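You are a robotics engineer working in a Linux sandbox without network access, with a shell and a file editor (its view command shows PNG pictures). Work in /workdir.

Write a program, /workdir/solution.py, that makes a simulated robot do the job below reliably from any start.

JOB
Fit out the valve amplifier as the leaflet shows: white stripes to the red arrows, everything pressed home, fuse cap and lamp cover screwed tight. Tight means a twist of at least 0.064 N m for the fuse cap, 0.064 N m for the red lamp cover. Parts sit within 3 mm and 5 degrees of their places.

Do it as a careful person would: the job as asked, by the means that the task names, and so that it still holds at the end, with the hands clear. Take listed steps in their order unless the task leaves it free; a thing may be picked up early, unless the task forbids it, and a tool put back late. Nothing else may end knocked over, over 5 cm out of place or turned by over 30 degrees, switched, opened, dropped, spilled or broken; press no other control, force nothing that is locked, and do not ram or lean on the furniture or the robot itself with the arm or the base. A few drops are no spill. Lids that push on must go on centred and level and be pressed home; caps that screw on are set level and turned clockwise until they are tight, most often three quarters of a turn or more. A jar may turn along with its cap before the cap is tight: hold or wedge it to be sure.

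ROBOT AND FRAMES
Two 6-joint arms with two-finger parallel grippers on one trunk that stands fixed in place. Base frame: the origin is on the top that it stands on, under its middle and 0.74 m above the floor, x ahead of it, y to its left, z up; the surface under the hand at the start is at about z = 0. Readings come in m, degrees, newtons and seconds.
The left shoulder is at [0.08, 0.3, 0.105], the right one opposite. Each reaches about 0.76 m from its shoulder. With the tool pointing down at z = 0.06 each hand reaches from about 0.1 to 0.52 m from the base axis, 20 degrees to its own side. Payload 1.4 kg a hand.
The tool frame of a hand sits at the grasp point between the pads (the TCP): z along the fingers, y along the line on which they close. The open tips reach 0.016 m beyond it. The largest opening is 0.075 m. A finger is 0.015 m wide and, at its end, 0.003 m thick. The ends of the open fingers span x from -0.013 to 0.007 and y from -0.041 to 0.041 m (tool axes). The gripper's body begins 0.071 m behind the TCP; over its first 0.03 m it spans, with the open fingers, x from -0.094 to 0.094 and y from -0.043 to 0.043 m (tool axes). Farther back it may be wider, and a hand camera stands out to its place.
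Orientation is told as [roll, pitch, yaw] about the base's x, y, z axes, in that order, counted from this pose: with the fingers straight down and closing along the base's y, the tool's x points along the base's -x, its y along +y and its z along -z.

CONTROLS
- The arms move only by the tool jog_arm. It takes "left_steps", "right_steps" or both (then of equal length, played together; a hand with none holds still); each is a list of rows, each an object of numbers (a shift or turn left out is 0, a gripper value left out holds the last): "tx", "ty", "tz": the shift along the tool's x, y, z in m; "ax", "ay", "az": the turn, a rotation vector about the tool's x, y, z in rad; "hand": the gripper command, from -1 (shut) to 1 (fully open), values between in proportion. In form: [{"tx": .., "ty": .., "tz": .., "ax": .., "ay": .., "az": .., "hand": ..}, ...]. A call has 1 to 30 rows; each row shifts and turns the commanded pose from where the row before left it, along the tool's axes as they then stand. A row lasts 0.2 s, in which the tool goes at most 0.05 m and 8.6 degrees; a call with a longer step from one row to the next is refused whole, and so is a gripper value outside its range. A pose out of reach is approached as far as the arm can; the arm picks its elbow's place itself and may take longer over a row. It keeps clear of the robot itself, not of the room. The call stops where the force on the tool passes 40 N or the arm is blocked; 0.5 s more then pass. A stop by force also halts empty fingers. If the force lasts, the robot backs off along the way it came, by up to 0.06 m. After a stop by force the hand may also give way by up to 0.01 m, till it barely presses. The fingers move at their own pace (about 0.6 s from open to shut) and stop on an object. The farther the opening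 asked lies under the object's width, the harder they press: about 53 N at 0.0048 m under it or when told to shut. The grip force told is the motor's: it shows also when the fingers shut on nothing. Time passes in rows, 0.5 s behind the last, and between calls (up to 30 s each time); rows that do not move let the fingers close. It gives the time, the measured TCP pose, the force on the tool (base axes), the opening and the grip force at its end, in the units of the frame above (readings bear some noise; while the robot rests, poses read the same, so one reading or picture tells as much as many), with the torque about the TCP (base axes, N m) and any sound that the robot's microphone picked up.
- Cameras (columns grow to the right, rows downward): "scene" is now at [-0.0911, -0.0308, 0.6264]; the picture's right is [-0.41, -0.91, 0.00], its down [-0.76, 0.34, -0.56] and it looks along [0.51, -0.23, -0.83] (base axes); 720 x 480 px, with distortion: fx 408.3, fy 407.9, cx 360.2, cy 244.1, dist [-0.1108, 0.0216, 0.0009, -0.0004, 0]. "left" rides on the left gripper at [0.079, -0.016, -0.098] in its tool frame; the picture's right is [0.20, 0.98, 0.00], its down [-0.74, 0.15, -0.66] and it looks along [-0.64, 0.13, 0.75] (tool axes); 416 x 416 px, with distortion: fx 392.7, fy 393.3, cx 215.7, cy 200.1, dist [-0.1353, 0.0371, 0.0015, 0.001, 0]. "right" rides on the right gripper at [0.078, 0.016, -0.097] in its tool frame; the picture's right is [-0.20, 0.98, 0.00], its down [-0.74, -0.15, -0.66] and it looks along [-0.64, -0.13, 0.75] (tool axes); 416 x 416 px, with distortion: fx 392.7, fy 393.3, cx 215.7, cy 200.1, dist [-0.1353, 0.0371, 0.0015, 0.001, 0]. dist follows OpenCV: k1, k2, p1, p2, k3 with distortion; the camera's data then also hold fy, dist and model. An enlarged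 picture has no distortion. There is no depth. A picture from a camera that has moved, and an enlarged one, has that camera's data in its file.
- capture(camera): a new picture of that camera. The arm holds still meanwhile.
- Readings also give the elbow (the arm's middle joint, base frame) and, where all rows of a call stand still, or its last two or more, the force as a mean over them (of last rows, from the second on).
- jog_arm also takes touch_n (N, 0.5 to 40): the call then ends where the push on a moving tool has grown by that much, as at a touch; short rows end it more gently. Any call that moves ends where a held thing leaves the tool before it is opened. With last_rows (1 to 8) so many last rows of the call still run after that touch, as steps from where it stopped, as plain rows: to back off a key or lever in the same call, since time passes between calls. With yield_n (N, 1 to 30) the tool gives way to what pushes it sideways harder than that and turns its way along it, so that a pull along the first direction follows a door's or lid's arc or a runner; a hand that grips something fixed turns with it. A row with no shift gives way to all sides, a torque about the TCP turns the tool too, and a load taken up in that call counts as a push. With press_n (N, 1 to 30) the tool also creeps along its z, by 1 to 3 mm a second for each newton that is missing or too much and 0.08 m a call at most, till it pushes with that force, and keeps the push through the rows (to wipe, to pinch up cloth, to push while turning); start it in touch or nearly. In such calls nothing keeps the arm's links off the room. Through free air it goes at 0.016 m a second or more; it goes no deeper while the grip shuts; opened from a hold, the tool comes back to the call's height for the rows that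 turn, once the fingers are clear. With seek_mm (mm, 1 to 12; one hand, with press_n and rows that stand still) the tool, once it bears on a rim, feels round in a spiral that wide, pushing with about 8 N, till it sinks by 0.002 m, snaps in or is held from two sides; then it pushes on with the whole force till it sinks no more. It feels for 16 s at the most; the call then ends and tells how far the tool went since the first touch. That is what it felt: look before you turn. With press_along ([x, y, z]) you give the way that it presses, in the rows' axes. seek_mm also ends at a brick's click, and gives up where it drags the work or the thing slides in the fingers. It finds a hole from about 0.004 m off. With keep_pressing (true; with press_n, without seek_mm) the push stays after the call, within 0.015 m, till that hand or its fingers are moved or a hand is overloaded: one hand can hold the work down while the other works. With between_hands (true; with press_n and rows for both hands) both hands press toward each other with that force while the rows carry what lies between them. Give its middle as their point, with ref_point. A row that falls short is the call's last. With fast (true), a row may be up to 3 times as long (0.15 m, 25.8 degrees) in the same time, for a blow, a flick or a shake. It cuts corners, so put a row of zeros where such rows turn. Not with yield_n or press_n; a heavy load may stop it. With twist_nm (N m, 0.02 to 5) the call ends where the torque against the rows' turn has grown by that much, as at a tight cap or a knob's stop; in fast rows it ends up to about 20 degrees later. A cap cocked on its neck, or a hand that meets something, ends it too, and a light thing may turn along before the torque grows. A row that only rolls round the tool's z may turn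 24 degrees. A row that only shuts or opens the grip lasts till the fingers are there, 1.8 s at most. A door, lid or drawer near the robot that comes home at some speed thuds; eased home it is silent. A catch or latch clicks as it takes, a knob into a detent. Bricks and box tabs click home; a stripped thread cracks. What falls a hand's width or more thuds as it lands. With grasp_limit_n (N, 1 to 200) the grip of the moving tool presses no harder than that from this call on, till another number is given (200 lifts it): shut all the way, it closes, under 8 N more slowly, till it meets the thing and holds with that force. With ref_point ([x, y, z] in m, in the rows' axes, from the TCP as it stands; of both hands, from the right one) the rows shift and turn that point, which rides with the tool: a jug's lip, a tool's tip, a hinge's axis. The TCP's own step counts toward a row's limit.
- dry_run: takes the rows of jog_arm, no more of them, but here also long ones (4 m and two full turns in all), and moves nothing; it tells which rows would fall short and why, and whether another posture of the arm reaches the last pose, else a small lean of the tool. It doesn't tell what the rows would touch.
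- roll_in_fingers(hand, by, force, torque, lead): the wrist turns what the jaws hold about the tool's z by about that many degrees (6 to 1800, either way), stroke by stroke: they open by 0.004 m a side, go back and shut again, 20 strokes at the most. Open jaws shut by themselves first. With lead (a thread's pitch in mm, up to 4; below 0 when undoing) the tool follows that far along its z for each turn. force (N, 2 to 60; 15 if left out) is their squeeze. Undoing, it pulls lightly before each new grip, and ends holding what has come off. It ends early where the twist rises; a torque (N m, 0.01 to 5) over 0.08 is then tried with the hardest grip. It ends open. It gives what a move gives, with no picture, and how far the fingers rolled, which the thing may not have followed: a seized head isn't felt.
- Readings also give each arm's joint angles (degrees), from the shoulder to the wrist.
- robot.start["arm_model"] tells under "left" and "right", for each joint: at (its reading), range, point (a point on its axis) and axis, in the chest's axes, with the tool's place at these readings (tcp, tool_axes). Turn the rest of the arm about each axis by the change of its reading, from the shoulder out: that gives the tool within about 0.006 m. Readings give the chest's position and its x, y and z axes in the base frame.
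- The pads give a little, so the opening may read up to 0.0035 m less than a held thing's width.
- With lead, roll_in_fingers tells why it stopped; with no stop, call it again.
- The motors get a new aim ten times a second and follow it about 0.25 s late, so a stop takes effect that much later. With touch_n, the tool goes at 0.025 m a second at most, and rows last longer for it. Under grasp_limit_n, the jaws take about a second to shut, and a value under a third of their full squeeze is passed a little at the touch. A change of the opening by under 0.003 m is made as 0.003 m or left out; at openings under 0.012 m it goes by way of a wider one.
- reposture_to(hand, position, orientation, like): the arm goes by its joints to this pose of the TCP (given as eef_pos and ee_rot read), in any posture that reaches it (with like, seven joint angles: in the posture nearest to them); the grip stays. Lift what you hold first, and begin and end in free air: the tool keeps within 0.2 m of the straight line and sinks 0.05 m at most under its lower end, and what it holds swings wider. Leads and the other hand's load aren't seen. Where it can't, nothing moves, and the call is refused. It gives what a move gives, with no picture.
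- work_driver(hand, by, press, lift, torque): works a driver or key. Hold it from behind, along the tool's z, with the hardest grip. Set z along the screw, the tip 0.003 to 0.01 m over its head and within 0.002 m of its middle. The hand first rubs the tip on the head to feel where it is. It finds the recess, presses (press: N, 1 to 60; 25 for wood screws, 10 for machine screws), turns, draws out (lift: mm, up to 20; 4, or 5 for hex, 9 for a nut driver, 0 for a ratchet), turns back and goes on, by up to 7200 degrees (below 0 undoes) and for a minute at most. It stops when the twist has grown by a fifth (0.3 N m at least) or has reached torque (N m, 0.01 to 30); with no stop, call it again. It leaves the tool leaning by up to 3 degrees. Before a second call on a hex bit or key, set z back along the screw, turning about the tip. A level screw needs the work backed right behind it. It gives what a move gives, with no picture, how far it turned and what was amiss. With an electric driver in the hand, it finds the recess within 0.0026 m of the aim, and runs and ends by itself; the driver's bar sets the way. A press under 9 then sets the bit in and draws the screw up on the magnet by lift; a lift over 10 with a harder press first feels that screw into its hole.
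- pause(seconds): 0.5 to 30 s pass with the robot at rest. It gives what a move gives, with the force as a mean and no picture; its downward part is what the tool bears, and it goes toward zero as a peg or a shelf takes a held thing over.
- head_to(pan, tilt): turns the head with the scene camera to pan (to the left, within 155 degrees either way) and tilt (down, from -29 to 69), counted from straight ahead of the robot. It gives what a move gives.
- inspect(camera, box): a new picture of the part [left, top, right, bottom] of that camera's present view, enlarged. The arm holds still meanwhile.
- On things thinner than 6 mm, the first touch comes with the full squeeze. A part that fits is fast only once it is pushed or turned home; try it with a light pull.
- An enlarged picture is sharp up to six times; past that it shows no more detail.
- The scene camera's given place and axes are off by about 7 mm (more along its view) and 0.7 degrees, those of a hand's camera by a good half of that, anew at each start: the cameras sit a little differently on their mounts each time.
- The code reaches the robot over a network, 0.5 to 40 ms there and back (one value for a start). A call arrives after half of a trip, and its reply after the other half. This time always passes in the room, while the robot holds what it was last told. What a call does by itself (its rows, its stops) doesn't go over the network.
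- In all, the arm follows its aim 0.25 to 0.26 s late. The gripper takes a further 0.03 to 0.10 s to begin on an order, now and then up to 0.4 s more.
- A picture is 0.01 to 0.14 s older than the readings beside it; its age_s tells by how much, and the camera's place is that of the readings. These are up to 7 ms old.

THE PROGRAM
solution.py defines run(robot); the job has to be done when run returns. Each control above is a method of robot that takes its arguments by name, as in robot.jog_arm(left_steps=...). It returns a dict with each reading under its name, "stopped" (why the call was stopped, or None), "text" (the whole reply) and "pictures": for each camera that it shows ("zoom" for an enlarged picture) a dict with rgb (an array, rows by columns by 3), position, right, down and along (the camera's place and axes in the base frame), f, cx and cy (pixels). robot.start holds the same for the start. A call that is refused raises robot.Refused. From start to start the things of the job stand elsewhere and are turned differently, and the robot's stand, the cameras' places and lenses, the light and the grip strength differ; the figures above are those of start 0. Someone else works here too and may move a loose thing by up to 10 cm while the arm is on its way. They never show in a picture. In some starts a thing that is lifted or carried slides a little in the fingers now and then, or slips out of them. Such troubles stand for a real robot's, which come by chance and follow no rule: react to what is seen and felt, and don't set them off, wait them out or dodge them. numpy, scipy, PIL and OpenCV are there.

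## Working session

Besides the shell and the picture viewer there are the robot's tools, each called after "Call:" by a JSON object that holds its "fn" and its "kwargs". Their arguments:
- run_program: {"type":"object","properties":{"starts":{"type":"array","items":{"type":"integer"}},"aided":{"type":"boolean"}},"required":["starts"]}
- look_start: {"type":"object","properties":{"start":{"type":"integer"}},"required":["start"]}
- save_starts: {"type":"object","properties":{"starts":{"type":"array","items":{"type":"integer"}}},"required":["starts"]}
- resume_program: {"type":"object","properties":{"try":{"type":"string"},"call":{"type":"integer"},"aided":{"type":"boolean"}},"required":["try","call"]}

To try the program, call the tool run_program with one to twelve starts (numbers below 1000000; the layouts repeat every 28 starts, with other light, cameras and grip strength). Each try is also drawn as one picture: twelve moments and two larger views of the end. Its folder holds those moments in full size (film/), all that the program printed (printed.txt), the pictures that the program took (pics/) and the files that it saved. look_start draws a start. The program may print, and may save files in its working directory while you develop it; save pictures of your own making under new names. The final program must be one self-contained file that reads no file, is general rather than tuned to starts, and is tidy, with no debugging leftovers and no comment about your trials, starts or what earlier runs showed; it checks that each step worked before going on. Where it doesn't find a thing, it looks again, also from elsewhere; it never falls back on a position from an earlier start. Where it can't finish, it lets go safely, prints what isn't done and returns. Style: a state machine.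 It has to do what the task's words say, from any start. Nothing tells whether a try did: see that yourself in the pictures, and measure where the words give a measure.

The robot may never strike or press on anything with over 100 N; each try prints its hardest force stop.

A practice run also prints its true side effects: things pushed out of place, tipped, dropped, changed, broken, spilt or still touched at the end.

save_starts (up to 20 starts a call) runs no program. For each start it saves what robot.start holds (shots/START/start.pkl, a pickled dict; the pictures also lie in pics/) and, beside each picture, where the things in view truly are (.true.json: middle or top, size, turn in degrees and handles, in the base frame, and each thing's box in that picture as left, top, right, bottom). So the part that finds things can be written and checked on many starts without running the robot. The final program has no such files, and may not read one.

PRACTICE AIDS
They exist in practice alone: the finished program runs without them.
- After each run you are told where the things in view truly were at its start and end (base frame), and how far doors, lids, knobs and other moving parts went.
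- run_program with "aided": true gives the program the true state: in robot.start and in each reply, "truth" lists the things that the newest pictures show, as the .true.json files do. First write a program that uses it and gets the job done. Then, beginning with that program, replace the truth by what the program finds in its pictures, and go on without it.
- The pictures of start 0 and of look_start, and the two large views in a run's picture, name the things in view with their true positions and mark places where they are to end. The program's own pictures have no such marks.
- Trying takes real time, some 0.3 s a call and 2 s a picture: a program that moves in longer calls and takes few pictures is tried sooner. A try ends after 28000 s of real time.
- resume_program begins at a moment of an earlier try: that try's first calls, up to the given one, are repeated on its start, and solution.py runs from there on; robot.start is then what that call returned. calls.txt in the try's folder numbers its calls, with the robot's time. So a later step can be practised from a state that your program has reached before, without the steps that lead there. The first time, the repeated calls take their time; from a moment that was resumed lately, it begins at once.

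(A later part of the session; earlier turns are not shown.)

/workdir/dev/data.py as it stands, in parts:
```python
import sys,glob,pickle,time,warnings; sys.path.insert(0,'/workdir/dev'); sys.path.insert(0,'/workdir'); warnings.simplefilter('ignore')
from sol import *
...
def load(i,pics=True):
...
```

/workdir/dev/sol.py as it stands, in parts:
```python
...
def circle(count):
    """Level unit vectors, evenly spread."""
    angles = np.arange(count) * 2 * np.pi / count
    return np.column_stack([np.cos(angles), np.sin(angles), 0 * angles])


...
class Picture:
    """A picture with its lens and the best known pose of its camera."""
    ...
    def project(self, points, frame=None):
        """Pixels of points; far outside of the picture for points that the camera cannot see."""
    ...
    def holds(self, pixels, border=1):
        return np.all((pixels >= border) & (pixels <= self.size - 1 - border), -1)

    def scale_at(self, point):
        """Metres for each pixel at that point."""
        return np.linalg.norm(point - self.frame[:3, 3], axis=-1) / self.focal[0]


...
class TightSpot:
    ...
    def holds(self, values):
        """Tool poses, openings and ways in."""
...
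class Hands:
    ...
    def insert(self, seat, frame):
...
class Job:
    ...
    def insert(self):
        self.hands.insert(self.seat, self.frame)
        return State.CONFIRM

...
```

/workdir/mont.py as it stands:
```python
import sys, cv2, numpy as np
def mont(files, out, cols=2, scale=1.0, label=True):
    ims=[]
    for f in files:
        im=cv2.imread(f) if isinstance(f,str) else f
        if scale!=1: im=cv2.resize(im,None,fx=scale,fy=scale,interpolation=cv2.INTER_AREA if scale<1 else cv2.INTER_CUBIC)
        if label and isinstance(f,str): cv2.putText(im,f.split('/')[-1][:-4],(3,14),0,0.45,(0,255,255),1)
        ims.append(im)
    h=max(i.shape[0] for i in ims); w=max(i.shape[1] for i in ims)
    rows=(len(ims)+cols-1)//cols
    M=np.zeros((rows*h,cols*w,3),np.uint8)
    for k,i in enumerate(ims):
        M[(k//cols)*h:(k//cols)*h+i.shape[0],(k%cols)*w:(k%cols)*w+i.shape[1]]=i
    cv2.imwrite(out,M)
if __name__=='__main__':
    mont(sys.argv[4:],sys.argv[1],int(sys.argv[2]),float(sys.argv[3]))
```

Call:
{"fn": "run_program", "kwargs": {"starts": [1,4,5,6,7,8,9,10], "aided": true}}

```text
start 1: the program ran to its end; ended at 393 s after 305 calls; force stops 0; side effects: none; picture: runs/039_start1/film.png
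truly, at the start (base frame, m): white fuse middle [0.268, -0.538, 0.024], turned -90.0 degrees; tall valve middle [0.533, 0.03, 0.015], turned -57.0 degrees; tall valve middle [0.157, 0.087, 0.015], turned -118.0 degrees; rectifier valve middle [0.512, -0.041, 0.018], turned -169.0 degrees; blue capacitor middle [0.347, 0.122, 0.017], turned 86.0 degrees; blue capacitor middle [0.483, -0.178, 0.017], turned -32.0 degrees; short valve middle [0.171, -0.176, 0.014], turned 6.0 degrees; short valve middle [0.122, -0.045, 0.014], turned 176.0 degrees; short valve middle [0.055, -0.114, 0.014], turned -87.0 degrees; valve shield middle [0.58, -0.596, 0.017], turned -179.0 degrees; valve shield middle [0.419, -0.601, 0.026], turned -160.0 degrees; valve shield middle [0.484, -0.266, 0.018], turned 77.0 degrees; fuse cap middle [0.606, -0.634, 0.009], turned 49.0 degrees; red lamp cover middle [0.325, -0.543, 0.016], turned 108.0 degrees; cream knob middle [0.144, -0.321, 0.009], turned 171.0 degrees; cream knob middle [0.329, -0.702, 0.009], turned 132.0 degrees
truly, at the end (base frame, m): tall valve middle [0.533, 0.03, 0.015], turned -57.0 degrees; tall valve middle [0.157, 0.087, 0.015], turned -118.0 degrees; rectifier valve middle [0.512, -0.041, 0.018], turned -169.0 degrees; blue capacitor middle [0.347, 0.122, 0.017], turned 86.0 degrees; blue capacitor middle [0.483, -0.178, 0.017], turned -32.0 degrees; short valve middle [0.171, -0.176, 0.014], turned 6.0 degrees; short valve middle [0.122, -0.045, 0.014], turned 176.0 degrees; short valve middle [0.055, -0.114, 0.014], turned -87.0 degrees; valve shield middle [0.564, -0.596, 0.018], turned -180.0 degrees; valve shield middle [0.419, -0.601, 0.026], turned -160.0 degrees; valve shield middle [0.484, -0.266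, 0.018], turned 77.0 degrees; fuse cap middle [0.277, -0.364, 0.084], turned 18.0 degrees; red lamp cover middle [0.277, -0.426, 0.076], turned -174.0 degrees; cream knob middle [0.329, -0.702, 0.009], turned 132.0 degrees; cream knob middle [0.156, -0.448, 0.009], turned 19.0 degrees
insert: the red lamp cover is stuck

start 4: the program ran to its end; ended at 481 s after 358 calls; force stops 0; side effects: none; picture: runs/039_start4/film.png
truly, at the start (base frame, m): white fuse middle [0.268, -0.338, 0.024], turned -90.0 degrees; tall valve middle [0.242, 0.317, 0.015], turned 75.0 degrees; tall valve middle [0.391, 0.179, 0.058], turned -90.0 degrees; rectifier valve middle [0.152, -0.003, 0.017], turned 77.0 degrees; blue capacitor middle [0.542, 0.299, 0.017], turned 40.0 degrees; blue capacitor middle [0.484, 0.081, 0.016], turned -121.0 degrees; short valve middle [0.157, 0.156, 0.014], turned -141.0 degrees; short valve middle [0.477, 0.036, 0.014], turned -117.0 degrees; short valve middle [0.568, 0.19, 0.014], turned 21.0 degrees; valve shield middle [0.217, -0.225, 0.018], turned -174.0 degrees; valve shield middle [0.443, -0.517, 0.018], turned -42.0 degrees; valve shield middle [0.551, -0.402, 0.018], turned 106.0 degrees; red lamp cover middle [0.341, -0.298, 0.013], turned 91.0 degrees; cream knob middle [0.369, -0.507, 0.009], turned 46.0 degrees; cream knob middle [0.137, -0.215, 0.009], turned 85.0 degrees; cream knob middle [0.485, -0.282, 0.009], turned 18.0 degrees
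truly, at the end (base frame, m): white fuse middle [0.268, -0.338, 0.024], turned -90.0 degrees; tall valve middle [0.242, 0.317, 0.015], turned 75.0 degrees; tall valve middle [0.391, 0.179, 0.058], turned -90.0 degrees; rectifier valve middle [0.152, -0.003, 0.017], turned 77.0 degrees; blue capacitor middle [0.542, 0.299, 0.017], turned 40.0 degrees; blue capacitor middle [0.484, 0.081, 0.016], turned -121.0 degrees; short valve middle [0.157, 0.156, 0.014], turned -141.0 degrees; short valve middle [0.477, 0.036, 0.014], turned -117.0 degrees; short valve middle [0.568, 0.19, 0.014], turned 21.0 degrees; valve shield middle [0.217, -0.225, 0.018], turned -174.0 degrees; valve shield middle [0.443, -0.517, 0.018], turned -42.0 degrees; valve shield middle [0.551, -0.402, 0.018], turned 106.0 degrees; fuse cap middle [0.277, -0.164, 0.084], turned -41.0 degrees; red lamp cover middle [0.277, -0.226, 0.076], turned 93.0 degrees; cream knob middle [0.369, -0.507, 0.009], turned 46.0 degrees; cream knob middle [0.137, -0.215, 0.009], turned 85.0 degrees
look_again: the fuse cap does not show in its seat
grasp: the fuse cap is stuck

start 5: the program ran to its end; ended at 491 s after 365 calls; force stops 0; side effects: none; picture: runs/039_start5/film.png
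truly, at the start (base frame, m): pilot bulb middle [0.286, -0.493, 0.021], turned -128.0 degrees; tall valve middle [0.425, 0.078, 0.017], turned 157.0 degrees; tall valve middle [0.164, 0.035, 0.015], turned -37.0 degrees; rectifier valve middle [0.122, -0.035, 0.017], turned -109.0 degrees; blue capacitor middle [0.025, 0.109, 0.017], turned 66.0 degrees; blue capacitor middle [0.521, 0.143, 0.017], turned 162.0 degrees; short valve middle [0.43, -0.094, 0.014], turned 165.0 degrees; short valve middle [0.133, 0.219, 0.014], turned 1.0 degrees; short valve middle [0.145, -0.178, 0.014], turned 89.0 degrees; valve shield middle [0.05, -0.154, 0.018], turned -47.0 degrees; valve shield middle [0.528, -0.408, 0.018], turned -93.0 degrees; valve shield middle [0.433, -0.235, 0.018], turned 59.0 degrees; red lamp cover middle [0.284, -0.392, 0.017], turned 103.0 degrees; cream knob middle [0.26, -0.599, 0.009], turned -32.0 degrees; cream knob middle [0.336, -0.45, 0.017], turned 179.0 degrees; cream knob middle [0.378, -0.573, 0.009], turned -67.0 degrees
truly, at the end (base frame, m): pilot bulb middle [0.286, -0.493, 0.021], turned -128.0 degrees; tall valve middle [0.353, -0.032, 0.096], turned -90.0 degrees; tall valve middle [0.353, -0.094, 0.095], turned -89.0 degrees; rectifier valve middle [0.122, -0.035, 0.017], turned -109.0 degrees; blue capacitor middle [0.025, 0.109, 0.017], turned 66.0 degrees; blue capacitor middle [0.521, 0.143, 0.017], turned 162.0 degrees; short valve middle [0.43, -0.094, 0.014], turned 165.0 degrees; short valve middle [0.133, 0.219, 0.014], turned 1.0 degrees; short valve middle [0.145, -0.178, 0.014], turned 89.0 degrees; valve shield middle [0.05, -0.154, 0.018], turned -47.0 degrees; valve shield middle [0.528, -0.408, 0.018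], turned -93.0 degrees; valve shield middle [0.433, -0.235, 0.018], turned 59.0 degrees; red lamp cover middle [0.284, -0.392, 0.017], turned 103.0 degrees; cream knob middle [0.26, -0.599, 0.009], turned -32.0 degrees; cream knob middle [0.336, -0.45, 0.017], turned 179.0 degrees; cream knob middle [0.378, -0.573, 0.009], turned -67.0 degrees
set_down: the tall valve does not go in
set_down: the tall valve does not go in
confirm: the stripe of the tall valve is off the arrow
Not done: step 2, a tall valve.

start 6: the program ran to its end; ended at 442 s after 349 calls; force stops 0; side effects: none; picture: runs/039_start6/film.png
truly, at the start (base frame, m): white fuse middle [0.268, -0.538, 0.024], turned -90.0 degrees; pilot bulb middle [0.434, -0.58, 0.021], turned -157.0 degrees; tall valve middle [0.161, -0.134, 0.015], turned -167.0 degrees; tall valve middle [0.385, -0.032, 0.058], turned -91.0 degrees; rectifier valve middle [0.386, 0.03, 0.063], turned -91.0 degrees; blue capacitor middle [0.483, -0.253, 0.017], turned -47.0 degrees; blue capacitor middle [0.13, -0.017, 0.017], turned -107.0 degrees; short valve middle [0.551, 0.014, 0.014], turned -53.0 degrees; short valve middle [0.134, -0.232, 0.014], turned -10.0 degrees; short valve middle [0.211, -0.229, 0.014], turned 105.0 degrees; valve shield middle [0.395, -0.675, 0.021], turned -139.0 degrees; valve shield middle [0.157, -0.481, 0.018], turned 146.0 degrees; valve shield middle [0.536, -0.576, 0.018], turned -63.0 degrees; fuse cap middle [0.483, -0.529, 0.017], turned 174.0 degrees; cream knob middle [0.388, -0.565, 0.017], turned -76.0 degrees; cream knob middle [0.071, -0.488, 0.009], turned -134.0 degrees
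truly, at the end (base frame, m): white fuse middle [0.268, -0.538, 0.024], turned -90.0 degrees; pilot bulb middle [0.434, -0.58, 0.021], turned -157.0 degrees; tall valve middle [0.161, -0.134, 0.015], turned -167.0 degrees; tall valve middle [0.385, -0.032, 0.058], turned -91.0 degrees; rectifier valve middle [0.386, 0.03, 0.063], turned -91.0 degrees; blue capacitor middle [0.483, -0.253, 0.017], turned -47.0 degrees; blue capacitor middle [0.13, -0.017, 0.017], turned -107.0 degrees; short valve middle [0.551, 0.014, 0.014], turned -53.0 degrees; short valve middle [0.134, -0.232, 0.014], turned -10.0 degrees; short valve middle [0.211, -0.229, 0.014], turned 105.0 degrees; valve shield middle [0.395, -0.675, 0.021], turned -139.0 degrees; valve shield middle [0.157, -0.481, 0.018], turned 146.0 degrees; valve shield middle [0.536, -0.576, 0.018], turned -63.0 degrees; cream knob middle [0.277, -0.128, 0.068], turned -175.0 degrees; cream knob middle [0.277, -0.18, 0.068], turned -140.0 degrees; cream knob middle [0.277, -0.232, 0.068], turned -34.0 degrees
carry: the right arm has stopped: stopped in row 18 (right hand): the held thing left the tool; the commanded pose is now the measured one
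insert: the cream knob has slipped out of the fingers
look_again: the cream knob does not show in its seat
grasp: the fingers did not close on the cream knob

start 7: the program ran to its end; ended at 499 s after 356 calls; force stops 0; side effects: none; picture: runs/039_start7/film.png
truly, at the start (base frame, m): white fuse middle [0.268, -0.538, 0.024], turned -90.0 degrees; pilot bulb middle [0.273, -0.69, 0.013], turned 91.0 degrees; tall valve middle [0.329, 0.041, 0.058], turned -90.0 degrees; tall valve middle [0.179, -0.14, 0.015], turned -85.0 degrees; rectifier valve middle [0.391, 0.041, 0.063], turned -90.0 degrees; blue capacitor middle [0.485, -0.263, 0.017], turned -18.0 degrees; blue capacitor middle [0.593, 0.037, 0.017], turned 170.0 degrees; short valve middle [0.169, -0.384, 0.014], turned -121.0 degrees; short valve middle [0.1, -0.017, 0.014], turned -105.0 degrees; short valve middle [0.157, 0.112, 0.014], turned -153.0 degrees; valve shield middle [0.634, -0.62, 0.018], turned -87.0 degrees; valve shield middle [0.482, -0.7, 0.018], turned 22.0 degrees; valve shield middle [0.132, -0.484, 0.018], turned -10.0 degrees; red lamp cover middle [0.436, -0.531, 0.017], turned 97.0 degrees; cream knob middle [0.487, -0.376, 0.009], turned 0.0 degrees; cream knob middle [0.172, -0.686, 0.009], turned 101.0 degrees
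truly, at the end (base frame, m): pilot bulb middle [0.273, -0.69, 0.013], turned 91.0 degrees; tall valve middle [0.329, 0.041, 0.058], turned -90.0 degrees; tall valve middle [0.179, -0.14, 0.015], turned -85.0 degrees; rectifier valve middle [0.391, 0.041, 0.063], turned -90.0 degrees; blue capacitor middle [0.339, -0.34, 0.086], turned -91.0 degrees; blue capacitor middle [0.691, -0.027, 0.017], turned 124.0 degrees; short valve middle [0.169, -0.384, 0.014], turned -121.0 degrees; short valve middle [0.1, -0.017, 0.014], turned -105.0 degrees; short valve middle [0.157, 0.112, 0.014], turned -153.0 degrees; valve shield middle [0.634, -0.62, 0.018], turned -87.0 degrees; valve shield middle [0.482, -0.7, 0.018], turned 22.0 degrees; valve shield middle [0.132, -0.484, 0.018], turned -10.0 degrees; red lamp cover middle [0.436, -0.531, 0.017], turned 97.0 degrees; cream knob middle [0.487, -0.376, 0.009], turned 0.0 degrees; cream knob middle [0.172, -0.686, 0.009], turned 101.0 degrees; cream knob middle [0.121, -0.572, 0.009], turned 69.0 degrees
approach: the blue capacitor does not show from above the hold
insert: the blue capacitor has slipped out of the fingers
approach: no blue capacitor shows where it was expected
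Not done: step 3, a blue capacitor.

start 8: the program ran to its end; ended at 156 s after 143 calls; force stops 0; side effects: none; picture: runs/039_start8/film.png
truly, at the start (base frame, m): white fuse middle [0.268, -0.238, 0.024], turned -90.0 degrees; pilot bulb middle [0.083, -0.062, 0.013], turned -139.0 degrees; tall valve middle [0.125, 0.168, 0.015], turned 83.0 degrees; tall valve middle [0.149, 0.279, 0.015], turned -173.0 degrees; rectifier valve middle [0.632, 0.317, 0.017], turned -150.0 degrees; blue capacitor middle [0.53, 0.303, 0.017], turned 2.0 degrees; short valve middle [0.135, 0.072, 0.014], turned -31.0 degrees; short valve middle [0.207, 0.035, 0.014], turned -65.0 degrees; short valve middle [0.335, 0.295, 0.046], turned -91.0 degrees; valve shield middle [0.469, -0.326, 0.025], turned -47.0 degrees; valve shield middle [0.316, -0.245, 0.026], turned -144.0 degrees; valve shield middle [0.614, -0.277, 0.018], turned 136.0 degrees; fuse cap middle [0.125, -0.181, 0.009], turned -10.0 degrees; red lamp cover middle [0.285, -0.383, 0.009], turned -55.0 degrees; cream knob middle [0.152, -0.282, 0.009], turned 39.0 degrees; cream knob middle [0.185, -0.129, 0.009], turned -129.0 degrees
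truly, at the end (base frame, m): pilot bulb middle [0.277, -0.126, 0.07], turned -109.0 degrees; tall valve middle [0.125, 0.168, 0.015], turned 83.0 degrees; tall valve middle [0.149, 0.279, 0.015], turned -173.0 degrees; rectifier valve middle [0.632, 0.317, 0.017], turned -150.0 degrees; blue capacitor middle [0.53, 0.303, 0.017], turned 2.0 degrees; blue capacitor middle [0.153, 0.378, 0.017], turned -101.0 degrees; short valve middle [0.135, 0.072, 0.014], turned -31.0 degrees; short valve middle [0.207, 0.035, 0.014], turned -65.0 degrees; short valve middle [0.335, 0.295, 0.046], turned -91.0 degrees; valve shield middle [0.469, -0.326, 0.025], turned -47.0 degrees; valve shield middle [0.316, -0.245, 0.026], turned -144.0 degrees; valve shield middle [0.614, -0.277, 0.018], turned 136.0 degrees; fuse cap middle [0.125, -0.181, 0.009], turned -10.0 degrees; red lamp cover middle [0.285, -0.383, 0.009], turned -55.0 degrees; cream knob middle [0.152, -0.282, 0.009], turned 39.0 degrees; cream knob middle [0.229, -0.403, 0.009], turned 152.0 degrees
carry: the white fuse has slipped out of the fingers
carry: the pilot bulb has slipped out of the fingers

start 9: the program ran to its end; ended at 365 s after 270 calls; force stops 0; side effects: none; picture: runs/039_start9/film.png
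truly, at the start (base frame, m): pilot bulb middle [0.204, -0.451, 0.013], turned -40.0 degrees; tall valve middle [0.157, 0.105, 0.015], turned -64.0 degrees; tall valve middle [0.215, -0.051, 0.015], turned -37.0 degrees; rectifier valve middle [0.391, 0.141, 0.063], turned -90.0 degrees; blue capacitor middle [0.502, 0.074, 0.017], turned 174.0 degrees; blue capacitor middle [0.47, 0.202, 0.017], turned -90.0 degrees; short valve middle [0.216, -0.116, 0.014], turned -12.0 degrees; short valve middle [0.088, -0.063, 0.014], turned 120.0 degrees; short valve middle [0.553, 0.141, 0.014], turned 88.0 degrees; valve shield middle [0.375, -0.453, 0.026], turned -65.0 degrees; valve shield middle [0.255, -0.612, 0.018], turned 108.0 degrees; valve shield middle [0.613, -0.49, 0.018], turned 109.0 degrees; fuse cap middle [0.191, -0.267, 0.009], turned 89.0 degrees; red lamp cover middle [0.22, -0.193, 0.009], turned 111.0 degrees; cream knob middle [0.145, -0.216, 0.009], turned -39.0 degrees; cream knob middle [0.471, -0.592, 0.009], turned -14.0 degrees
truly, at the end (base frame, m): white fuse middle [0.268, -0.438, 0.024], turned -90.0 degrees; pilot bulb middle [0.204, -0.451, 0.013], turned -40.0 degrees; tall valve middle [0.157, 0.105, 0.015], turned -64.0 degrees; tall valve middle [0.216, -0.054, 0.015], turned -34.0 degrees; rectifier valve middle [0.391, 0.142, 0.063], turned -91.0 degrees; blue capacitor middle [0.501, 0.074, 0.017], turned 174.0 degrees; blue capacitor middle [0.47, 0.202, 0.017], turned -90.0 degrees; short valve middle [0.339, -0.166, 0.083], turned -91.0 degrees; short valve middle [0.339, -0.042, 0.083], turned -91.0 degrees; short valve middle [0.339, -0.104, 0.083], turned -91.0 degrees; valve shield middle [0.375, -0.453, 0.026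], turned -65.0 degrees; valve shield middle [0.255, -0.612, 0.018], turned 108.0 degrees; valve shield middle [0.613, -0.49, 0.018], turned 109.0 degrees; fuse cap middle [0.191, -0.267, 0.009], turned 89.0 degrees; red lamp cover middle [0.22, -0.193, 0.009], turned 111.0 degrees; cream knob middle [0.145, -0.216, 0.009], turned -39.0 degrees

start 10: the program ran to its end; ended at 545 s after 395 calls; force stops 0; side effects: none; picture: runs/039_start10/film.png
truly, at the start (base frame, m): white fuse middle [0.268, -0.438, 0.024], turned -90.0 degrees; pilot bulb middle [0.205, -0.373, 0.013], turned 98.0 degrees; tall valve middle [0.158, 0.014, 0.015], turned -9.0 degrees; tall valve middle [0.48, 0.018, 0.016], turned 146.0 degrees; rectifier valve middle [0.607, 0.117, 0.017], turned 91.0 degrees; blue capacitor middle [0.484, -0.101, 0.017], turned 179.0 degrees; blue capacitor middle [0.591, 0.197, 0.017], turned 160.0 degrees; short valve middle [0.199, -0.179, 0.014], turned 154.0 degrees; short valve middle [0.092, -0.114, 0.014], turned 87.0 degrees; short valve middle [0.163, 0.133, 0.014], turned -72.0 degrees; valve shield middle [0.159, -0.49, 0.018], turned 165.0 degrees; valve shield middle [0.479, -0.25, 0.018], turned -119.0 degrees; valve shield middle [0.419, -0.511, 0.026], turned -63.0 degrees; fuse cap middle [0.55, -0.443, 0.009], turned -65.0 degrees; red lamp cover middle [0.177, -0.3, 0.009], turned 88.0 degrees; cream knob middle [0.596, -0.49, 0.009], turned -113.0 degrees
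truly, at the end (base frame, m): pilot bulb middle [0.191, -0.379, 0.005], turned 112.0 degrees; tall valve middle [0.158, 0.014, 0.015], turned -9.0 degrees; tall valve middle [0.48, 0.018, 0.016], turned 146.0 degrees; rectifier valve middle [0.607, 0.117, 0.017], turned 91.0 degrees; blue capacitor middle [0.484, -0.101, 0.017], turned 179.0 degrees; blue capacitor middle [0.591, 0.197, 0.017], turned 160.0 degrees; short valve middle [0.199, -0.179, 0.014], turned 154.0 degrees; short valve middle [0.092, -0.114, 0.014], turned 87.0 degrees; short valve middle [0.163, 0.133, 0.014], turned -72.0 degrees; valve shield middle [0.159, -0.49, 0.018], turned 165.0 degrees; valve shield middle [0.479, -0.25, 0.018], turned -119.0 degrees; valve shield middle [0.419, -0.511, 0.026], turned -63.0 degrees; fuse cap middle [0.25, -0.247, 0.084], turned -83.0 degrees; red lamp cover middle [0.245, -0.282, 0.063], turned 166.0 degrees; cream knob middle [0.596, -0.49, 0.009], turned -113.0 degrees; cream knob middle [0.365, -0.619, 0.009], turned 82.0 degrees
insert: the red lamp cover has slipped out of the fingers
look_again: the red lamp cover does not show in its seat
carry: the right arm has stopped: stopped in row 17 (right hand): the held thing left the tool; the commanded pose is now the measured one
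Not done: step 7, a red lamp cover.
```

```bash
cd /workdir; F='hover miss\|^ *[0-9]* search\|rack '; for s in 1 10; do echo "== $s"; grep -v "$F" runs/039_start$s/log.txt | grep -v twist | cut -c1-190; done; grep twist runs/039_start1/log.txt | awk '{printf "%s/%s ",$3,$5}'
```

```text
== 1
  40 prepare cpu 2.2 
  48 survey cpu 19.3 [('blue capacitor', 1), ('cream knob', 3), ('valve shield', 1), ('pilot bulb', 1), ('fuse cap', 1)] unseen 996
  80 choose cpu 2.0 === fuse cap at [ 267.5 -358.4    8.4] stands 1 may_seat 1 cost 9.5 right
  84    check #1 q 0.76 moved [ 1.6 -0.4  2.2] stripe 0 or 1 
  90    check #2 q 0.00 moved [0. 0. 0.] stripe 0 or 1 
  90 approach cpu 2.6 
  95    settled in 3.8 s [1.3 0.3 0.5]
  96    take w 18.5 miss [ 1.6 -0.5  0.7] F [-12.5   7.3   0.6] toolz [ 65.9 -23.6 -71.4] lean 44
  97    inhand #3 q 0.91 reg 0 stripe 0 d [1.3 1.3 4.4] [ 5.7 -2.9 -0.1] foot [ 260.  -354.7   28.8] 
  97 grasp cpu 0.3 
 101 carry cpu 0.2 -> stand [-185.4 -375.9    0. ] toolz [ 41.3 -56.1 -71.7]
 101    inhand #4 q 0.89 reg 0 stripe 0 d [ 1.6 -0.8  0.3] [ 0.3 -0.2 -0. ] foot [-186.1 -372.3   22.7] 
 106    settled in 5.6 s [ 1.3 -1.5  6. ]
 109 set_down cpu 0.3 
 109 choose cpu 1.1 === fuse cap at [-185.4 -375.9    9. ] stands 1 may_seat 1 cost 0.6 right
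 112    check #5 q 0.64 moved [ 1.7 -1.7  4.4] stripe 0 or 1 
 112    level 4.4 -> [-0.   0.  -3.5]
 112 approach cpu 0.2 
 115    take w 18.5 miss [ 1.4  0.3 -1.8] F [-0.8  1.3  0.9] toolz [  8.5 -11.9 -98.9] lean 8
 116    inhand #6 q 0.81 reg 0 stripe 0 d [-0.1  0.3  0.5] [ 0.5 -0.3 -0. ] foot [-185.5 -371.3   30.6] 
 116 grasp cpu 0.3 
 118 carry cpu 0.1 -> SEAT [-63.7 -86.   78. ] toolz [ 11.6  -9.  -98.9]
 118    inhand #7 q 0.71 reg 8 stripe 0 d [ 0.5 -0.1 -0.4] [ 0.1 -0.1 -0. ] foot [-59.9 -85.7 106. ] 
 118    holder [-63.1 -86.1  55.5] d [ 0.6 -0.1  0. ]
 134    stir 3.1 from [-64.3 -86.4  79.8] F [ 1.7 -4.1  7. ]
 141    push 8.0 foot [-62.8 -86.6  76.8] F [-0.2 -1.2  7.6]
 141    lower -> True foot [-62.8 -86.6  76.8] aim [-63.1 -86.1  78. ]
 144 insert cpu 0.4 
 144    CONFIRM #8 fuse cap q 0.51 d [-0.1 -0.6 -0.8] tilt 0.2  
 144 confirm cpu 0.2 
 144 choose cpu 0.0 
 149    CONFIRM #9 fuse cap q 0.50 d [-0.8 -0.4 -0.1] tilt 0.9  
 217 screw cpu 0.8 
 217 choose cpu 1.1 === red lamp cover at [ -19.2 -264.1   17.5] stands 0 may_seat 1 cost 4.9 right
 220    check #10 q 0.73 moved [ 2.6 -2.4 -0.6] stripe 0 or 1 
 224    check #11 q 0.66 moved [ 0.7 -0.5  1.7] stripe 0 or 1 err [-0.2 -2.4  2.4] tyaw 110/28 ttilt 94
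 224    level 0.6 -> [-0.   0.  -0.5]
 224 approach cpu 1.1 
 227    take w 17.4 miss [-3.6 -0.6 -0.6] F [0.1 2.1 1.1] toolz [ -7.1  -3.8 -99.7] lean 90
 228    inhand #12 q 0.75 reg 0 stripe 0 d [0.  0.7 1.2] [-12.1  -2.4   0.3] foot [ -27.3 -271.4   49.1] err [1.5 0.6 4.7] tyaw 109/25 ttilt 94
 228 grasp cpu 0.2 
 230 carry cpu 0.2 -> lay [-271.4 -323.3   10.9] toolz [-30.2  -0.9 -95.3]
 230    inhand #13 q 0.75 reg 0 stripe 0 d [-0.1 -0.8 -0.1] [-0.2 -0.2  0. ] foot [-271.4 -323.2   30.5] err [-0.3 -3.7  7.4] tyaw 61/-0 ttilt 106
 235    settled in 5.4 s [-1.6 -0.2  7.4]
 238 set_down cpu 0.3 
 238 choose cpu 1.1 === red lamp cover at [-258.9 -323.6    9.8] stands 0 may_seat 1 cost 2.8 right
 241    check #14 q 0.67 moved [-5.5  0.8  3.1] stripe 0 or 1 err [-3.9 -1.5  4.9] tyaw 84/1 ttilt 94
 246    check #15 q 0.63 moved [0.6 0.7 0.8] stripe 0 or 1 err [-3.3 -0.6  5.7] tyaw 84/2 ttilt 94
 246    level 3.9 -> [-0.   0.  -3.1]
 246 approach cpu 0.9 
 251    settled in 3.6 s [-1.6  0.4 -0.1]
 252    take w 15.6 miss [-1.7  0.2  0.1] F [ 0.4 -0.9  0.1] toolz [-56.8  -2.5 -82.3] lean 60
 253    inhand #16 q 0.87 reg 0 stripe 0 d [ 0.4  2.  -1.1] [ 1.2 -0.1 -0. ] foot [-264.  -322.7   40. ] err [-3.  -0.6  2.6] tyaw 81/2 ttilt 95
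 253 grasp cpu 0.3 
 257 carry cpu 0.3 -> stand [-66.  -45.   55.5] toolz [ 45.1 -74.5 -49.1]
 257    inhand #17 q 0.87 reg 0 stripe 0 d [-0.4  0.3 -0.4] [ 0.1 -0.1 -0. ] foot [-69.1 -46.7  72.1] err [ 0.4  1.2 -0.4] tyaw 99/31 ttilt 1
 261 set_down cpu 0.3 
 261 choose cpu 1.2 === red lamp cover at [-66. -45.  68.] stands 1 may_seat 1 cost 0.5 right
 265    check #18 q 0.68 moved [-0.7 -2.8  2.7] stripe 0 or 1 err [-0.3  2.4  2.7] tyaw 99/31 ttilt 0
 265    level 2.7 -> [-0.  -0.  -2.2]
 265 approach cpu 0.3 
 271    settled in 4.8 s [-0.4  0.1  0.5]
 272    take w 15.3 miss [-0.1  0.2  0.1] F [-0.2  0.5  2.1] toolz [  7.3 -27.5 -95.9] lean 16
 273    inhand #19 q 0.75 reg 12 stripe 0 d [ 0.8 -1.7 -0.7] [-1.1 -0.4  0. ] foot [-70.4 -40.1  84.7] err [0.1 1.2 1.2] tyaw 98/31 ttilt 1
 273 grasp cpu 0.4 
 276 carry cpu 0.3 -> SEAT [ -63.7 -148.    66. ] toolz [ 25.6   5.5 -96.5]
 276    inhand #20 q 0.81 reg 19 stripe 0 d [-0.3 -0.8 -0.5] [-0.9  0.3 -0. ] foot [ -65.1 -147.8  100.3] err [-1.8  0.2  2.8] tyaw -171/122 ttilt 2
 276    holder [ -63.8 -147.8   55.5] d [-0.1  0.2  0. ]
 292    stir 3.1 from [ -65.5 -147.7   68.3] F [1.8 0.3 8.7]
 300    push 8.0 foot [ -65.7 -147.6   68.3] F [-0.1 -0.7  6.9]
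 300    stir 3.1 from [ -65.7 -147.6   68.3] F [-0.1 -0.7  6.9]
 307    push 8.0 foot [ -66.1 -147.9   68.1] F [ 1.3  0.4 10. ]
 307    lower -> False foot [ -66.1 -147.9   68.1] aim [ -63.8 -147.8   66. ]
 310    push -23 foot [ -66.3 -148.1   70. ] F [ -1.3   2.8 -23.4]
 313 TROUBLE in insert : the red lamp cover is stuck
 314 recover cpu 0.0 
 316    CONFIRM #21 red lamp cover q 0.70 d [-1.6  0.6  2.4] tilt 3.6 err [-0.2 -0.  -0.5] tyaw -177/-178 ttilt 0 
 316 look_again cpu 0.4 
 316 choose cpu 0.0 
 319    CONFIRM #22 red lamp cover q 0.73 d [-0.6 -0.4  2.8] tilt 1.6 err [-0.2 -0.  -0.5] tyaw -177/-178 ttilt 0 
 323    settled in 2.5 s [-1.3 -1.  -1. ]
 390 screw cpu 1.0 
 390 choose cpu 0.0 
 393 finish cpu 0.0 
 393 END real 590 cpu 44
== 10
  40 prepare cpu 2.1 
  48 survey cpu 21.3 [('blue capacitor', 1), ('cream knob', 2), ('valve shield', 1), ('tall valve', 1)] unseen 835
  48 choose cpu 1.0 === red lamp cover at [-163.4 -122.7    9.5] stands 0 may_seat 0 cost 5.8 right
  73    check #1 q 0.87 moved [-0.2 -2.7  0.5] stripe 0 or 1 
  80    check #2 q 0.74 moved [-1.1  2.4  0.7] stripe 0 or 1 
  80    level 1.0 -> [-0.   0.  -0.8]
  84    check #3 q 0.74 moved [-0.7 -1.1  0.5] stripe 0 or 1 
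  84    level 0.5 -> [-0.   0.  -0.4]
  84 approach cpu 5.9 
  90    take w 17.9 miss [-1.4  1.  -0.5] F [ 2.3 -1.8  0. ] toolz [-13.1  54.5 -82.8] lean 128
  92    inhand #4 q 0.86 reg 0 stripe 0 d [-0.7 -2.   1.9] [2.1 0.2 0. ] foot [-156.5 -150.9   37.1] 
  92 grasp cpu 0.2 
  96 carry cpu 0.2 -> lay [-229.7 -398.2   10.9] toolz [-59.6   0.9 -80.3]
  96    inhand #5 q 0.89 reg 0 stripe 0 d [ 0.  -0.8 -0. ] [-0.6  0.1 -0. ] foot [-230.2 -396.2   30.3] 
 101    settled in 5.4 s [-1.1 -0.   4.9]
 104 set_down cpu 0.3 
 104 choose cpu 1.3 === fuse cap at [ 208.3 -264.2    8.6] stands 1 may_seat 1 cost 0.7 right
 109    check #6 q 0.83 moved [ 3.5 -2.8 -2.3] stripe 0 or 1 
 112    check #7 q 0.66 moved [-1.2 -0.2  2.9] stripe 0 or 1 
 112    level 0.2 -> [-0.   0.  -0.2]
 112 approach cpu 1.0 
 115    take w 18.8 miss [-0.6  0.9 -0.9] F [-2.   0.1 -0.3] toolz [ 27.1  -8.5 -95.9] lean 16
 116    inhand #8 q 0.77 reg 0 stripe 0 d [0.  0.2 0.9] [ 0.1 -0.2 -0. ] foot [ 201.1 -264.6   29.1] 
 116 grasp cpu 0.3 
 119 carry cpu 0.2 -> SEAT [-63.7 -86.   78. ] toolz [ 23.8 -12.7 -96.3]
 119    inhand #9 q 0.78 reg 13 stripe 0 d [-0.2  0.1  0.1] [-0.1 -0.1  0. ] foot [-60.2 -87.8 110.2] 
 119    holder [-63.8 -85.8  55.5] d [-0.1  0.2  0. ]
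 130    stir 3.1 from [-63.9 -86.1  79.6] F [ 0.6 -1.2  5.2]
 137    push 8.0 foot [-62.5 -87.6  76.7] F [-0.7  1.6  4.2]
 137    lower -> True foot [-62.5 -87.6  76.7] aim [-63.8 -85.8  78. ]
 140 insert cpu 0.4 
 140    CONFIRM #10 fuse cap q 0.59 d [ 0.9 -0.6 -0.6] tilt 0.4  
 140 confirm cpu 0.3 
 140 choose cpu 0.0 
 143    CONFIRM #11 fuse cap q 0.58 d [ 0.6  0.2 -0.5] tilt 0.8  
 216 screw cpu 0.8 
 216 choose cpu 1.1 === red lamp cover at [-242.2 -398.2    9.8] stands 0 may_seat 1 cost 2.8 right
 220    check #12 q 0.56 moved [-2.4  0.3  1. ] stripe 0 or 1 
 225    check #13 q 0.60 moved [-1.1  1.8  2.3] stripe 0 or 1 
 225    level 3.7 -> [ 0.   0.  -2.9]
 225 approach cpu 1.1 
 228    take w 15.4 miss [ 0.6 -0.4  1.5] F [-0.6  0.3  1.1] toolz [ 62.    1.6 -78.5] lean 55
 229    inhand #14 q 0.81 reg 0 stripe 0 d [-0.1 -0.3 -0.2] [-0.4  0.5 -0. ] foot [-252.5 -396.2   35.8] 
 229 grasp cpu 0.2 
 235 carry cpu 1.3 -> stand [-66.  -45.   55.5] toolz [ 70.6 -40.  -58.5]
 235    inhand #15 q 0.84 reg 11 stripe 0 d [-0.  -0.4 -0.3] [0.2 0.3 0. ] foot [-64.8 -45.7  77.4] 
 240 set_down cpu 0.3 
 240 choose cpu 1.2 === red lamp cover at [-66. -45.  68.] stands 1 may_seat 1 cost 0.5 right
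 244    check #16 q 0.66 moved [4.4 2.1 2.8] stripe 0 or 1 
 244    level 2.8 -> [-0.  -0.  -2.3]
 244 approach cpu 0.3 
 247    take w 15.4 miss [ 0.6 -0.4  0.6] F [-1.1 -0.1  1.1] toolz [  0.2 -14.9 -98.9] lean 8
 248    inhand #17 q 0.72 reg 12 stripe 0 d [-0.9 -1.1 -1.2] [-0.6  1.3 -0. ] foot [-59.7 -41.6  89.7] 
 248 grasp cpu 0.3 
 251 carry cpu 0.2 -> SEAT [ -63.7 -148.    66. ] toolz [ 10.3  -5.8 -99.3]
 251 INJECT drop
 255 TROUBLE in insert : the red lamp cover has slipped out of the fingers
 257 recover cpu 0.0 
 259    CONFIRM #18 red lamp cover q 0.35 d [ 0.4 -0.2 -3. ] tilt 1.4  
 259 TROUBLE in look_again : the red lamp cover does not show in its seat
 259    GIVE UP red lamp cover [ -63.7 -148.    78.5]
 259 recover cpu 0.0 
 266 choose cpu 1.2 === red lamp cover at [ -61.8 -120.4   65.8] stands 0 may_seat 1 cost 3.2 right
 270    check #19 q 0.79 moved [-0.   0.2  0.3] stripe 0 or 1 
 270    GIVE UP pilot bulb [-134.9 -196.1   12.5]
 278    check #20 q 0.65 moved [-0.1 -0.4 -0.1] stripe 0 or 1 
 278    level 0.7 -> [-0.  -0.  -0.6]
 278 approach cpu 2.8 
 281    take w 17.6 miss [-2.6 -0.7  0.1] F [3.7 1.3 0.6] toolz [ -0.1 -57.1 -82.1] lean 60
 282    inhand #21 q 0.80 reg 0 stripe 0 d [-0.   1.2 -0.6] [0.8 1.8 0. ] foot [ -72.3 -127.9   71.7] 
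 282 grasp cpu 0.3 
 287    ! jog_arm stopped in row 17 (right hand): the held thing left the tool; the commanded pose is now the measured one
 287 TROUBLE in carry : the right arm has stopped: stopped in row 17 (right hand): the held thing left the tool; the commanded pose is now the measured one
 287    GIVE UP red lamp cover [-78.5 -89.3 108. ]
 289 recover cpu 0.0 
 345 choose cpu 0.0 
 357 survey cpu 4.5 [('red lamp cover', 1)] unseen 1134
 370    GIVE UP valve shield [  63.4 -189.7   73.3]
 440 choose cpu 0.0 
 451 survey cpu 4.2 [('red lamp cover', 1)] unseen 1135
 542 TIME LIMIT
 546 finish cpu 0.0 
 546 END real 790 cpu 102
0.06/19.0 0.07/19.0 0.07/18.7 0.04/18.7 0.07/18.7 0.03/18.7 0.09/19.0 0.00/19.0 0.07/18.7 0.04/18.7 0.04/18.7 0.04/18.7 0.06/19.0 0.09/18.7 0.33/18.5 0.27/18.7 0.33/18.5 0.25/18.7 0.04/18.7 0.04/18.7 0.09/17.4 0.10/17.2 0.05/18.2 0.08/18.2 0.04/17.9 0.06/17.9 0.06/16.9 0.03/16.9 0.10/18.2 0.09/18.2 0.02/17.9 0.13/17.9 0.51/17.2 0.21/16.4 0.45/17.2 0.21/15.6 
```

```bash
cd /workdir; F='hover miss\|^ *[0-9]* search\|rack \|twist\|approach cpu\|grasp cpu\|confirm cpu\|recover cpu\|holder\|set_down cpu\|insert cpu'; echo == 6; grep -v "$F" runs/039_start6/log.txt | cut -c1-170 | awk '$1<330'; echo == 7;  grep -v "$F" runs/039_start7/log.txt | cut -c1-170 | grep -v "push\|inhand"
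```

```text
== 6
  37 prepare cpu 2.1 
  45 survey cpu 19.6 [('red lamp cover', 1), ('valve shield', 1), ('fuse cap', 1)] unseen 1004
  45 choose cpu 3.9 === cream knob at [-269.2 -210.7    8.4] stands 1 may_seat 1 cost 0.6 right
  71    check #1 q 0.67 moved [-2.2 -1.6  1.6] stripe 0 or 1 
  73    check #2 q 0.86 moved [-0.9 -1.5  0.2] stripe 0 or 1 
  73    level 1.7 -> [-0.   0.  -1.4]
  76    take w 18.0 miss [-0.5  0.2 -0.5] F [1.1 0.8 0.2] toolz [ -3.9 -14.  -98.9] lean 8
  77    inhand #3 q 0.91 reg 0 stripe 1 d [-0.1 -0.   0.4] [-0.4  0.2 -0. ] foot [-272.2 -208.5   32.6] 
  82    ! jog_arm stopped in row 18 (right hand): the held thing left the tool; the commanded pose is now the measured one
  82 TROUBLE in carry : the right arm has stopped: stopped in row 18 (right hand): the held thing left the tool; the commanded pose is now the measured one
  83    GIVE UP cream knob [-35.2  39.2 109.7]
  87 choose cpu 4.2 === cream knob at [  51.  -288.1   15.7] stands 1 may_seat 1 cost 0.7 right
 107    check #4 q 0.76 moved [-0.9 -1.  -1. ] stripe 0 or 1 
 112    check #5 q 0.73 moved [-2.2  0.8  1.7] stripe 0 or 1 
 112    level -0.2 -> [ 0.  -0.   0.1]
 115    take w 18.0 miss [-0.8  0.9 -0. ] F [-2.3  1.8 -0.1] toolz [ 13.   -0.4 -99.1] lean 8
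 116    inhand #6 q 0.88 reg 0 stripe 1 d [-0.8 -0.1  0.7] [ 0.  -0.3 -0. ] foot [  44.7 -285.2   38.2] 
 120 carry cpu 0.4 -> SEAT [-63.5 150.   59. ] toolz [ -3.6  13.6 -99. ]
 120 INJECT drop
 124 TROUBLE in insert : the cream knob has slipped out of the fingers
 128    CONFIRM #7 cream knob q 0.09 d [ 2.7 -0.8  2. ] tilt 1.0  
 128 TROUBLE in look_again : the cream knob does not show in its seat
 128    GIVE UP cream knob [-63.5 150.   67.5]
 183    GIVE UP cream knob [ 62.1 -27.6  64.2]
 188 choose cpu 0.9 === cream knob at [-63.5 150.   67.5] stands 1 may_seat 1 cost 0.5 right
 192    check #8 q 0.14 moved [0. 0. 0.] stripe 0 or 1 
 196    take w 5.6 miss [-0.7  0.  -1. ] F [-0.9  0.7  1.4] toolz [  9.6 -10.1 -99. ] lean 8
 196 TROUBLE in grasp : the fingers did not close on the cream knob
 196    GIVE UP cream knob [-63.5 150.   67.5]
 206 choose cpu 3.2 === cream knob at [-39.7 -25.3  63.9] stands 1 may_seat 1 cost 0.6 right
 211    check #9 q 0.76 moved [-0.1  0.3 -0.3] stripe 0 or 1 
 214    check #10 q 0.80 moved [ 0.2 -1.  -1. ] stripe 0 or 1 
 214    level -1.4 -> [ 0.  -0.   1.1]
 217    take w 18.4 miss [-0.1 -1.1  0.2] F [ 1.  -0.5  1.2] toolz [  0.3 -13.7 -99.1] lean 8
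 218    inhand #11 q 0.86 reg 20 stripe 0 d [0.4 1.2 0.8] [-0.1  0.6 -0. ] foot [-40.1 -23.4  87.3] 
 223 carry cpu 0.2 -> SEAT [-63.5  98.   59. ] toolz [  1.2  13.4 -99.1]
 223    inhand #12 q 0.80 reg 26 stripe 0 d [ 0.3 -0.6 -0.8] [-0.1  0.2 -0. ] foot [-62.   95.1  82.1] 
 231    push 4.0 foot [-64.9  98.9  59.7] F [0.2 0.7 1.1]
 231    slide [-0.9 -0.5  0. ] -> True foot [-64.2  98.7  59.5] aim [-63.9  98.7  59. ]
 233    push 9.0 foot [-64.4  98.7  58.9] F [-1.4  0.1  7.9]
 234    ! jog_arm heard: snap
 234    push 18.0 foot [-64.9  98.6  57.1] F [-2.  -0.6 14.2]
 237    CONFIRM #13 cream knob q 0.84 d [ 0.1  0.5 -0.4] tilt 0.3  
 237 choose cpu 2.2 === cream knob at [-162.9  -13.3    8.2] stands 1 may_seat 1 cost 1.5 right
 245    check #14 q 0.77 moved [ 0.6 -0.5  0.4] stripe 0 or 1 
 252    check #15 q 0.87 moved [ 0.1 -0.9 -0.5] stripe 0 or 1 
 252    level -0.4 -> [ 0.  -0.   0.3]
 255    take w 17.5 miss [-0.  -0.2  0.2] F [ 0.3 -1.9  1.9] toolz [  -0.4    0.2 -100. ] lean 0
 256    inhand #16 q 0.93 reg 6 stripe 0 d [ 0.1 -0.4 -0.1] [-0.4 -0.3  0. ] foot [-162.   -13.3   33.5] 
 259 carry cpu 0.1 -> SEAT [-63.5  46.   59. ] toolz [   0.2   -0.8 -100. ]
 259    inhand #17 q 0.83 reg 31 stripe 0 d [-0.1 -0.8  0.4] [-0.3 -0.2  0. ] foot [-64.5  43.1  81.1] 
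 266    push 4.0 foot [-64.2  45.3  59.9] F [-0.6 -0.2  0.3]
 267    slide [-1.  -0.1  0. ] -> True foot [-63.3  46.1  59.7] aim [-63.7  45.4  59. ]
 268    push 9.0 foot [-63.4  44.8  58.7] F [-1.1 -0.3  5.9]
 270    ! jog_arm heard: snap
 270    push 18.0 foot [-63.3  44.3  57.1] F [-0.7  0.7 15.6]
 273    CONFIRM #18 cream knob q 0.79 d [ 0.4 -0.  -0.6] tilt 0.3  
 273 choose cpu 0.9 === cream knob at [ 240.9 -376.3    9.4] stands 1 may_seat 1 cost 2.4 right
 278    check #19 q 0.69 moved [ 2.  -0.3 -0.3] stripe 0 or 1 
 282    check #20 q 0.74 moved [-1.3 -1.6  1.8] stripe 0 or 1 
 282    level 2.3 -> [-0.   0.  -1.8]
 284    check #21 q 0.82 moved [0.3 0.7 2.3] stripe 0 or 1 
 284    level 2.7 -> [-0.   0.  -2.2]
 291    settled in 5.5 s [1.6 1.6 0.3]
 292    take w 17.2 miss [1.6 0.7 0.9] F [ 0.2 -0.6  0.8] toolz [ 56.1 -32.6 -76.1] lean 40
 293    inhand #22 q 0.83 reg 0 stripe 0 d [ 0.4 -0.9 -1.4] [-0.8  0.2 -0. ] foot [ 222.7 -362.    21.6] 
 296 carry cpu 0.2 -> stand [-232.7 -318.8    0. ] toolz [ 45.1 -46.5 -76.2]
 296    inhand #23 q 0.88 reg 0 stripe 0 d [ 0.4  0.1 -0. ] [-0.2  0.  -0. ] foot [-232.2 -318.5   19.9] 
 299    settled in 2.8 s [-0.5  0.2  3.9]
 302 choose cpu 1.0 === cream knob at [-232.7 -318.8    8.5] stands 1 may_seat 1 cost 0.4 right
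 305    check #24 q 0.79 moved [-1.   0.7  2.4] stripe 0 or 1 
 305    level 2.4 -> [ 0. -0. -2.]
 308    take w 17.3 miss [0.8 0.1 0.6] F [-0.5  0.6  1.2] toolz [ 12.6  -0.7 -99.2] lean 8
 309    inhand #25 q 0.90 reg 0 stripe 0 d [-0.4  0.5  0.4] [ 0.4 -0.5 -0. ] foot [-235.7 -316.8   33.3] 
 312 carry cpu 0.2 -> SEAT [-63.5  -6.   59. ] toolz [ -0.1 -15.3 -98.8]
 312    inhand #26 q 0.92 reg 29 stripe 0 d [ 1.  -0.4 -0.3] [ 0.  -0.5 -0. ] foot [-63.5  -6.6  83.4] 
 322    push 4.0 foot [-64.6  -6.1  60.5] F [1.1 0.2 0.4]
 322    slide [-1.  0.  0.] -> True foot [-63.6  -6.4  60.2] aim [-63.9  -6.4  59. ]
 324    push 9.0 foot [-64.2  -6.9  59.1] F [-1.2  0.2  5.6]
 325    ! jog_arm heard: snap
 325    push 18.0 foot [-64.5  -6.9  57.4] F [-1.4  0.3 14.8]
 328    CONFIRM #27 cream knob q 0.84 d [ 0.3 -0.2 -0.5] tilt 0.2  
 328 choose cpu 0.0 
== 7
  38 prepare cpu 1.8 
  46 survey cpu 22.4 [('rectifier valve', 1), ('cream knob', 2), ('valve shield', 1), ('pilot bulb', 1), ('fuse cap', 1)] unseen 993
  46 choose cpu 1.1 === blue capacitor at [251.  317.7  17.8] stands 0 may_seat 1 cost 3.1 left
  72    check #1 q 0.68 moved [ 1.4  0.5 -0.2] stripe 0 or 1 
  78    check #2 q 0.02 moved [0. 0. 0.] stripe 0 or 1 
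  78 TROUBLE in approach : the blue capacitor does not show from above the hold
  78 choose cpu 1.1 === blue capacitor at [143.3  16.4  17.4] stands 0 may_seat 1 cost 3.8 right
  85    check #3 q 0.51 moved [ 0.7 -1.   0.2] stripe 0 or 1 
  90    check #4 q 0.63 moved [ 0.2 -2.7  0.3] stripe 0 or 1 
  90    level 1.3 -> [-0. -0. -1.]
  94    take w 32.1 miss [ 0.2  0.2 -0.4] F [-1.9  0.6  0.3] toolz [  -0.6   -2.  -100. ] lean 90
 100 carry cpu 0.3 -> lay [-220.1 -376.1   17. ] toolz [  -0.2    1.2 -100. ]
 105    settled in 5.7 s [-0.8  0.2  7.8]
 108 choose cpu 1.0 === blue capacitor at [-261.1 -374.9   17. ] stands 0 may_seat 1 cost 2.1 right
 111    check #7 q 0.67 moved [0.5 3.1 7.6] stripe 0 or 1 
 117    check #8 q 0.42 moved [ 3.1  0.  -4.1] stripe 0 or 1 
 117    level 3.7 -> [ 0.  0. -3.]
 122    settled in 3.9 s [-0.3 -0.3  1.6]
 123    take w 32.1 miss [-0.2 -0.6  1.6] F [-1.9 -1.8  3.1] toolz [ 64.   -0.1 -76.9] lean 50
 133 carry cpu 1.6 -> hole [-71.  260.2   8. ] toolz [ 34.8  64.8 -67.7]
 146    slide [ 0.6  0.8 -0. ] -> True foot [-72.3 259.3  10.9] aim [-70.7 259.6   8. ]
 149 choose cpu 1.0 === blue capacitor at [-70.7 259.6  49. ] stands 1 may_seat 1 cost 0.4 right
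 153    check #13 q 0.55 moved [-4.   0.1  2. ] stripe 1 or 1 
 153    level 1.9 -> [-0.  -0.  -1.6]
 157    settled in 2.5 s [ 0.8 -0.9 -1.2]
 158    take w 32.8 miss [ 1.1 -0.7 -1.1] F [-0.9 -1.  -0.3] toolz [  9.   -7.7 -99.3] lean 8
 163 carry cpu 0.2 -> SEAT [ -2. -62.  45.] toolz [ 11.2  -0.5 -99.4]
 163 INJECT drop
 168 TROUBLE in insert : the blue capacitor has slipped out of the fingers
 173    CONFIRM #15 blue capacitor q 0.53 d [-0.4  0.2  1.6] tilt 0.6  stripe 1 -0.2
 173 look_again cpu 0.5 
 173 choose cpu 0.0 
 178    CONFIRM #16 blue capacitor q 0.62 d [-0.3  1.1  2.9] tilt 0.7  stripe 0 0.0
 188    ! jog_arm heard: snap
 191 press cpu 0.4 
 191    CONFIRM #17 blue capacitor q 0.61 d [-0.4  1.2  2.2] tilt 0.6  stripe 0 0.0
 191 choose cpu 0.6 === blue capacitor at [251.9 318.3  18.2] stands 0 may_seat 1 cost 3.4 left
 195    check #18 q 0.00 moved [0. 0. 0.] stripe 0 or 1 
 195    GIVE UP blue capacitor [251.9 318.3  18.2]
 195 TROUBLE in approach : no blue capacitor shows where it was expected
 219    GIVE UP valve shield [105.3 298.7  39.4]
 261 choose cpu 0.0 
 274 survey cpu 5.3 [('blue capacitor', 1), ('valve shield', 1)] unseen 1002
 346 choose cpu 0.0 
 358 survey cpu 4.7 [('blue capacitor', 1)] unseen 993
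 426 choose cpu 0.0 
 438 survey cpu 4.5 [('blue capacitor', 1)] unseen 1007
 495 TIME LIMIT
 499 finish cpu 0.0 
 499 END real 708 cpu 100
```

```bash
cd /workdir; cat > /tmp/w/where.py <<'EOF'
import sys,json,glob; sys.path.insert(0,'/workdir/dev')
from data import *
run,out=sys.argv[1],[]; P=np.array(eval(sys.argv[2])); first=int(sys.argv[3]); 
for f in sorted(glob.glob(f'/workdir/runs/{run}/pics/*.json')):
    if 'true' in f or int(f.split('/')[-1][:3])<first: continue
    j=json.load(open(f)); j['rgb']=cv2.imread(f[:-4]+'png')
    if j['rgb'] is None: continue
    try: p=Picture('x',j)
    except Exception as e: continue
    px=p.project(P)
    if p.holds(px,5):
        im=p.rgb.copy(); cv2.circle(im,tuple(np.round(px).astype(int)),int(.05/p.scale_at(P)),(0,255,0),1); im=cv2.resize(im,(380,380*im.shape[0]//im.shape[1])); cv2.putText(im,f.split('/')[-1][:-5],(3,14),0,.5,(0,255,255)); out.append(im)
print(len(out)); mont(out[:int(sys.argv[4])],'/tmp/a.png',4)
EOF
rm -f /tmp/a.png; python /tmp/w/where.py 039_start7 "(0.691,-0.027,0.017)" 50 12
```

```text
32
```

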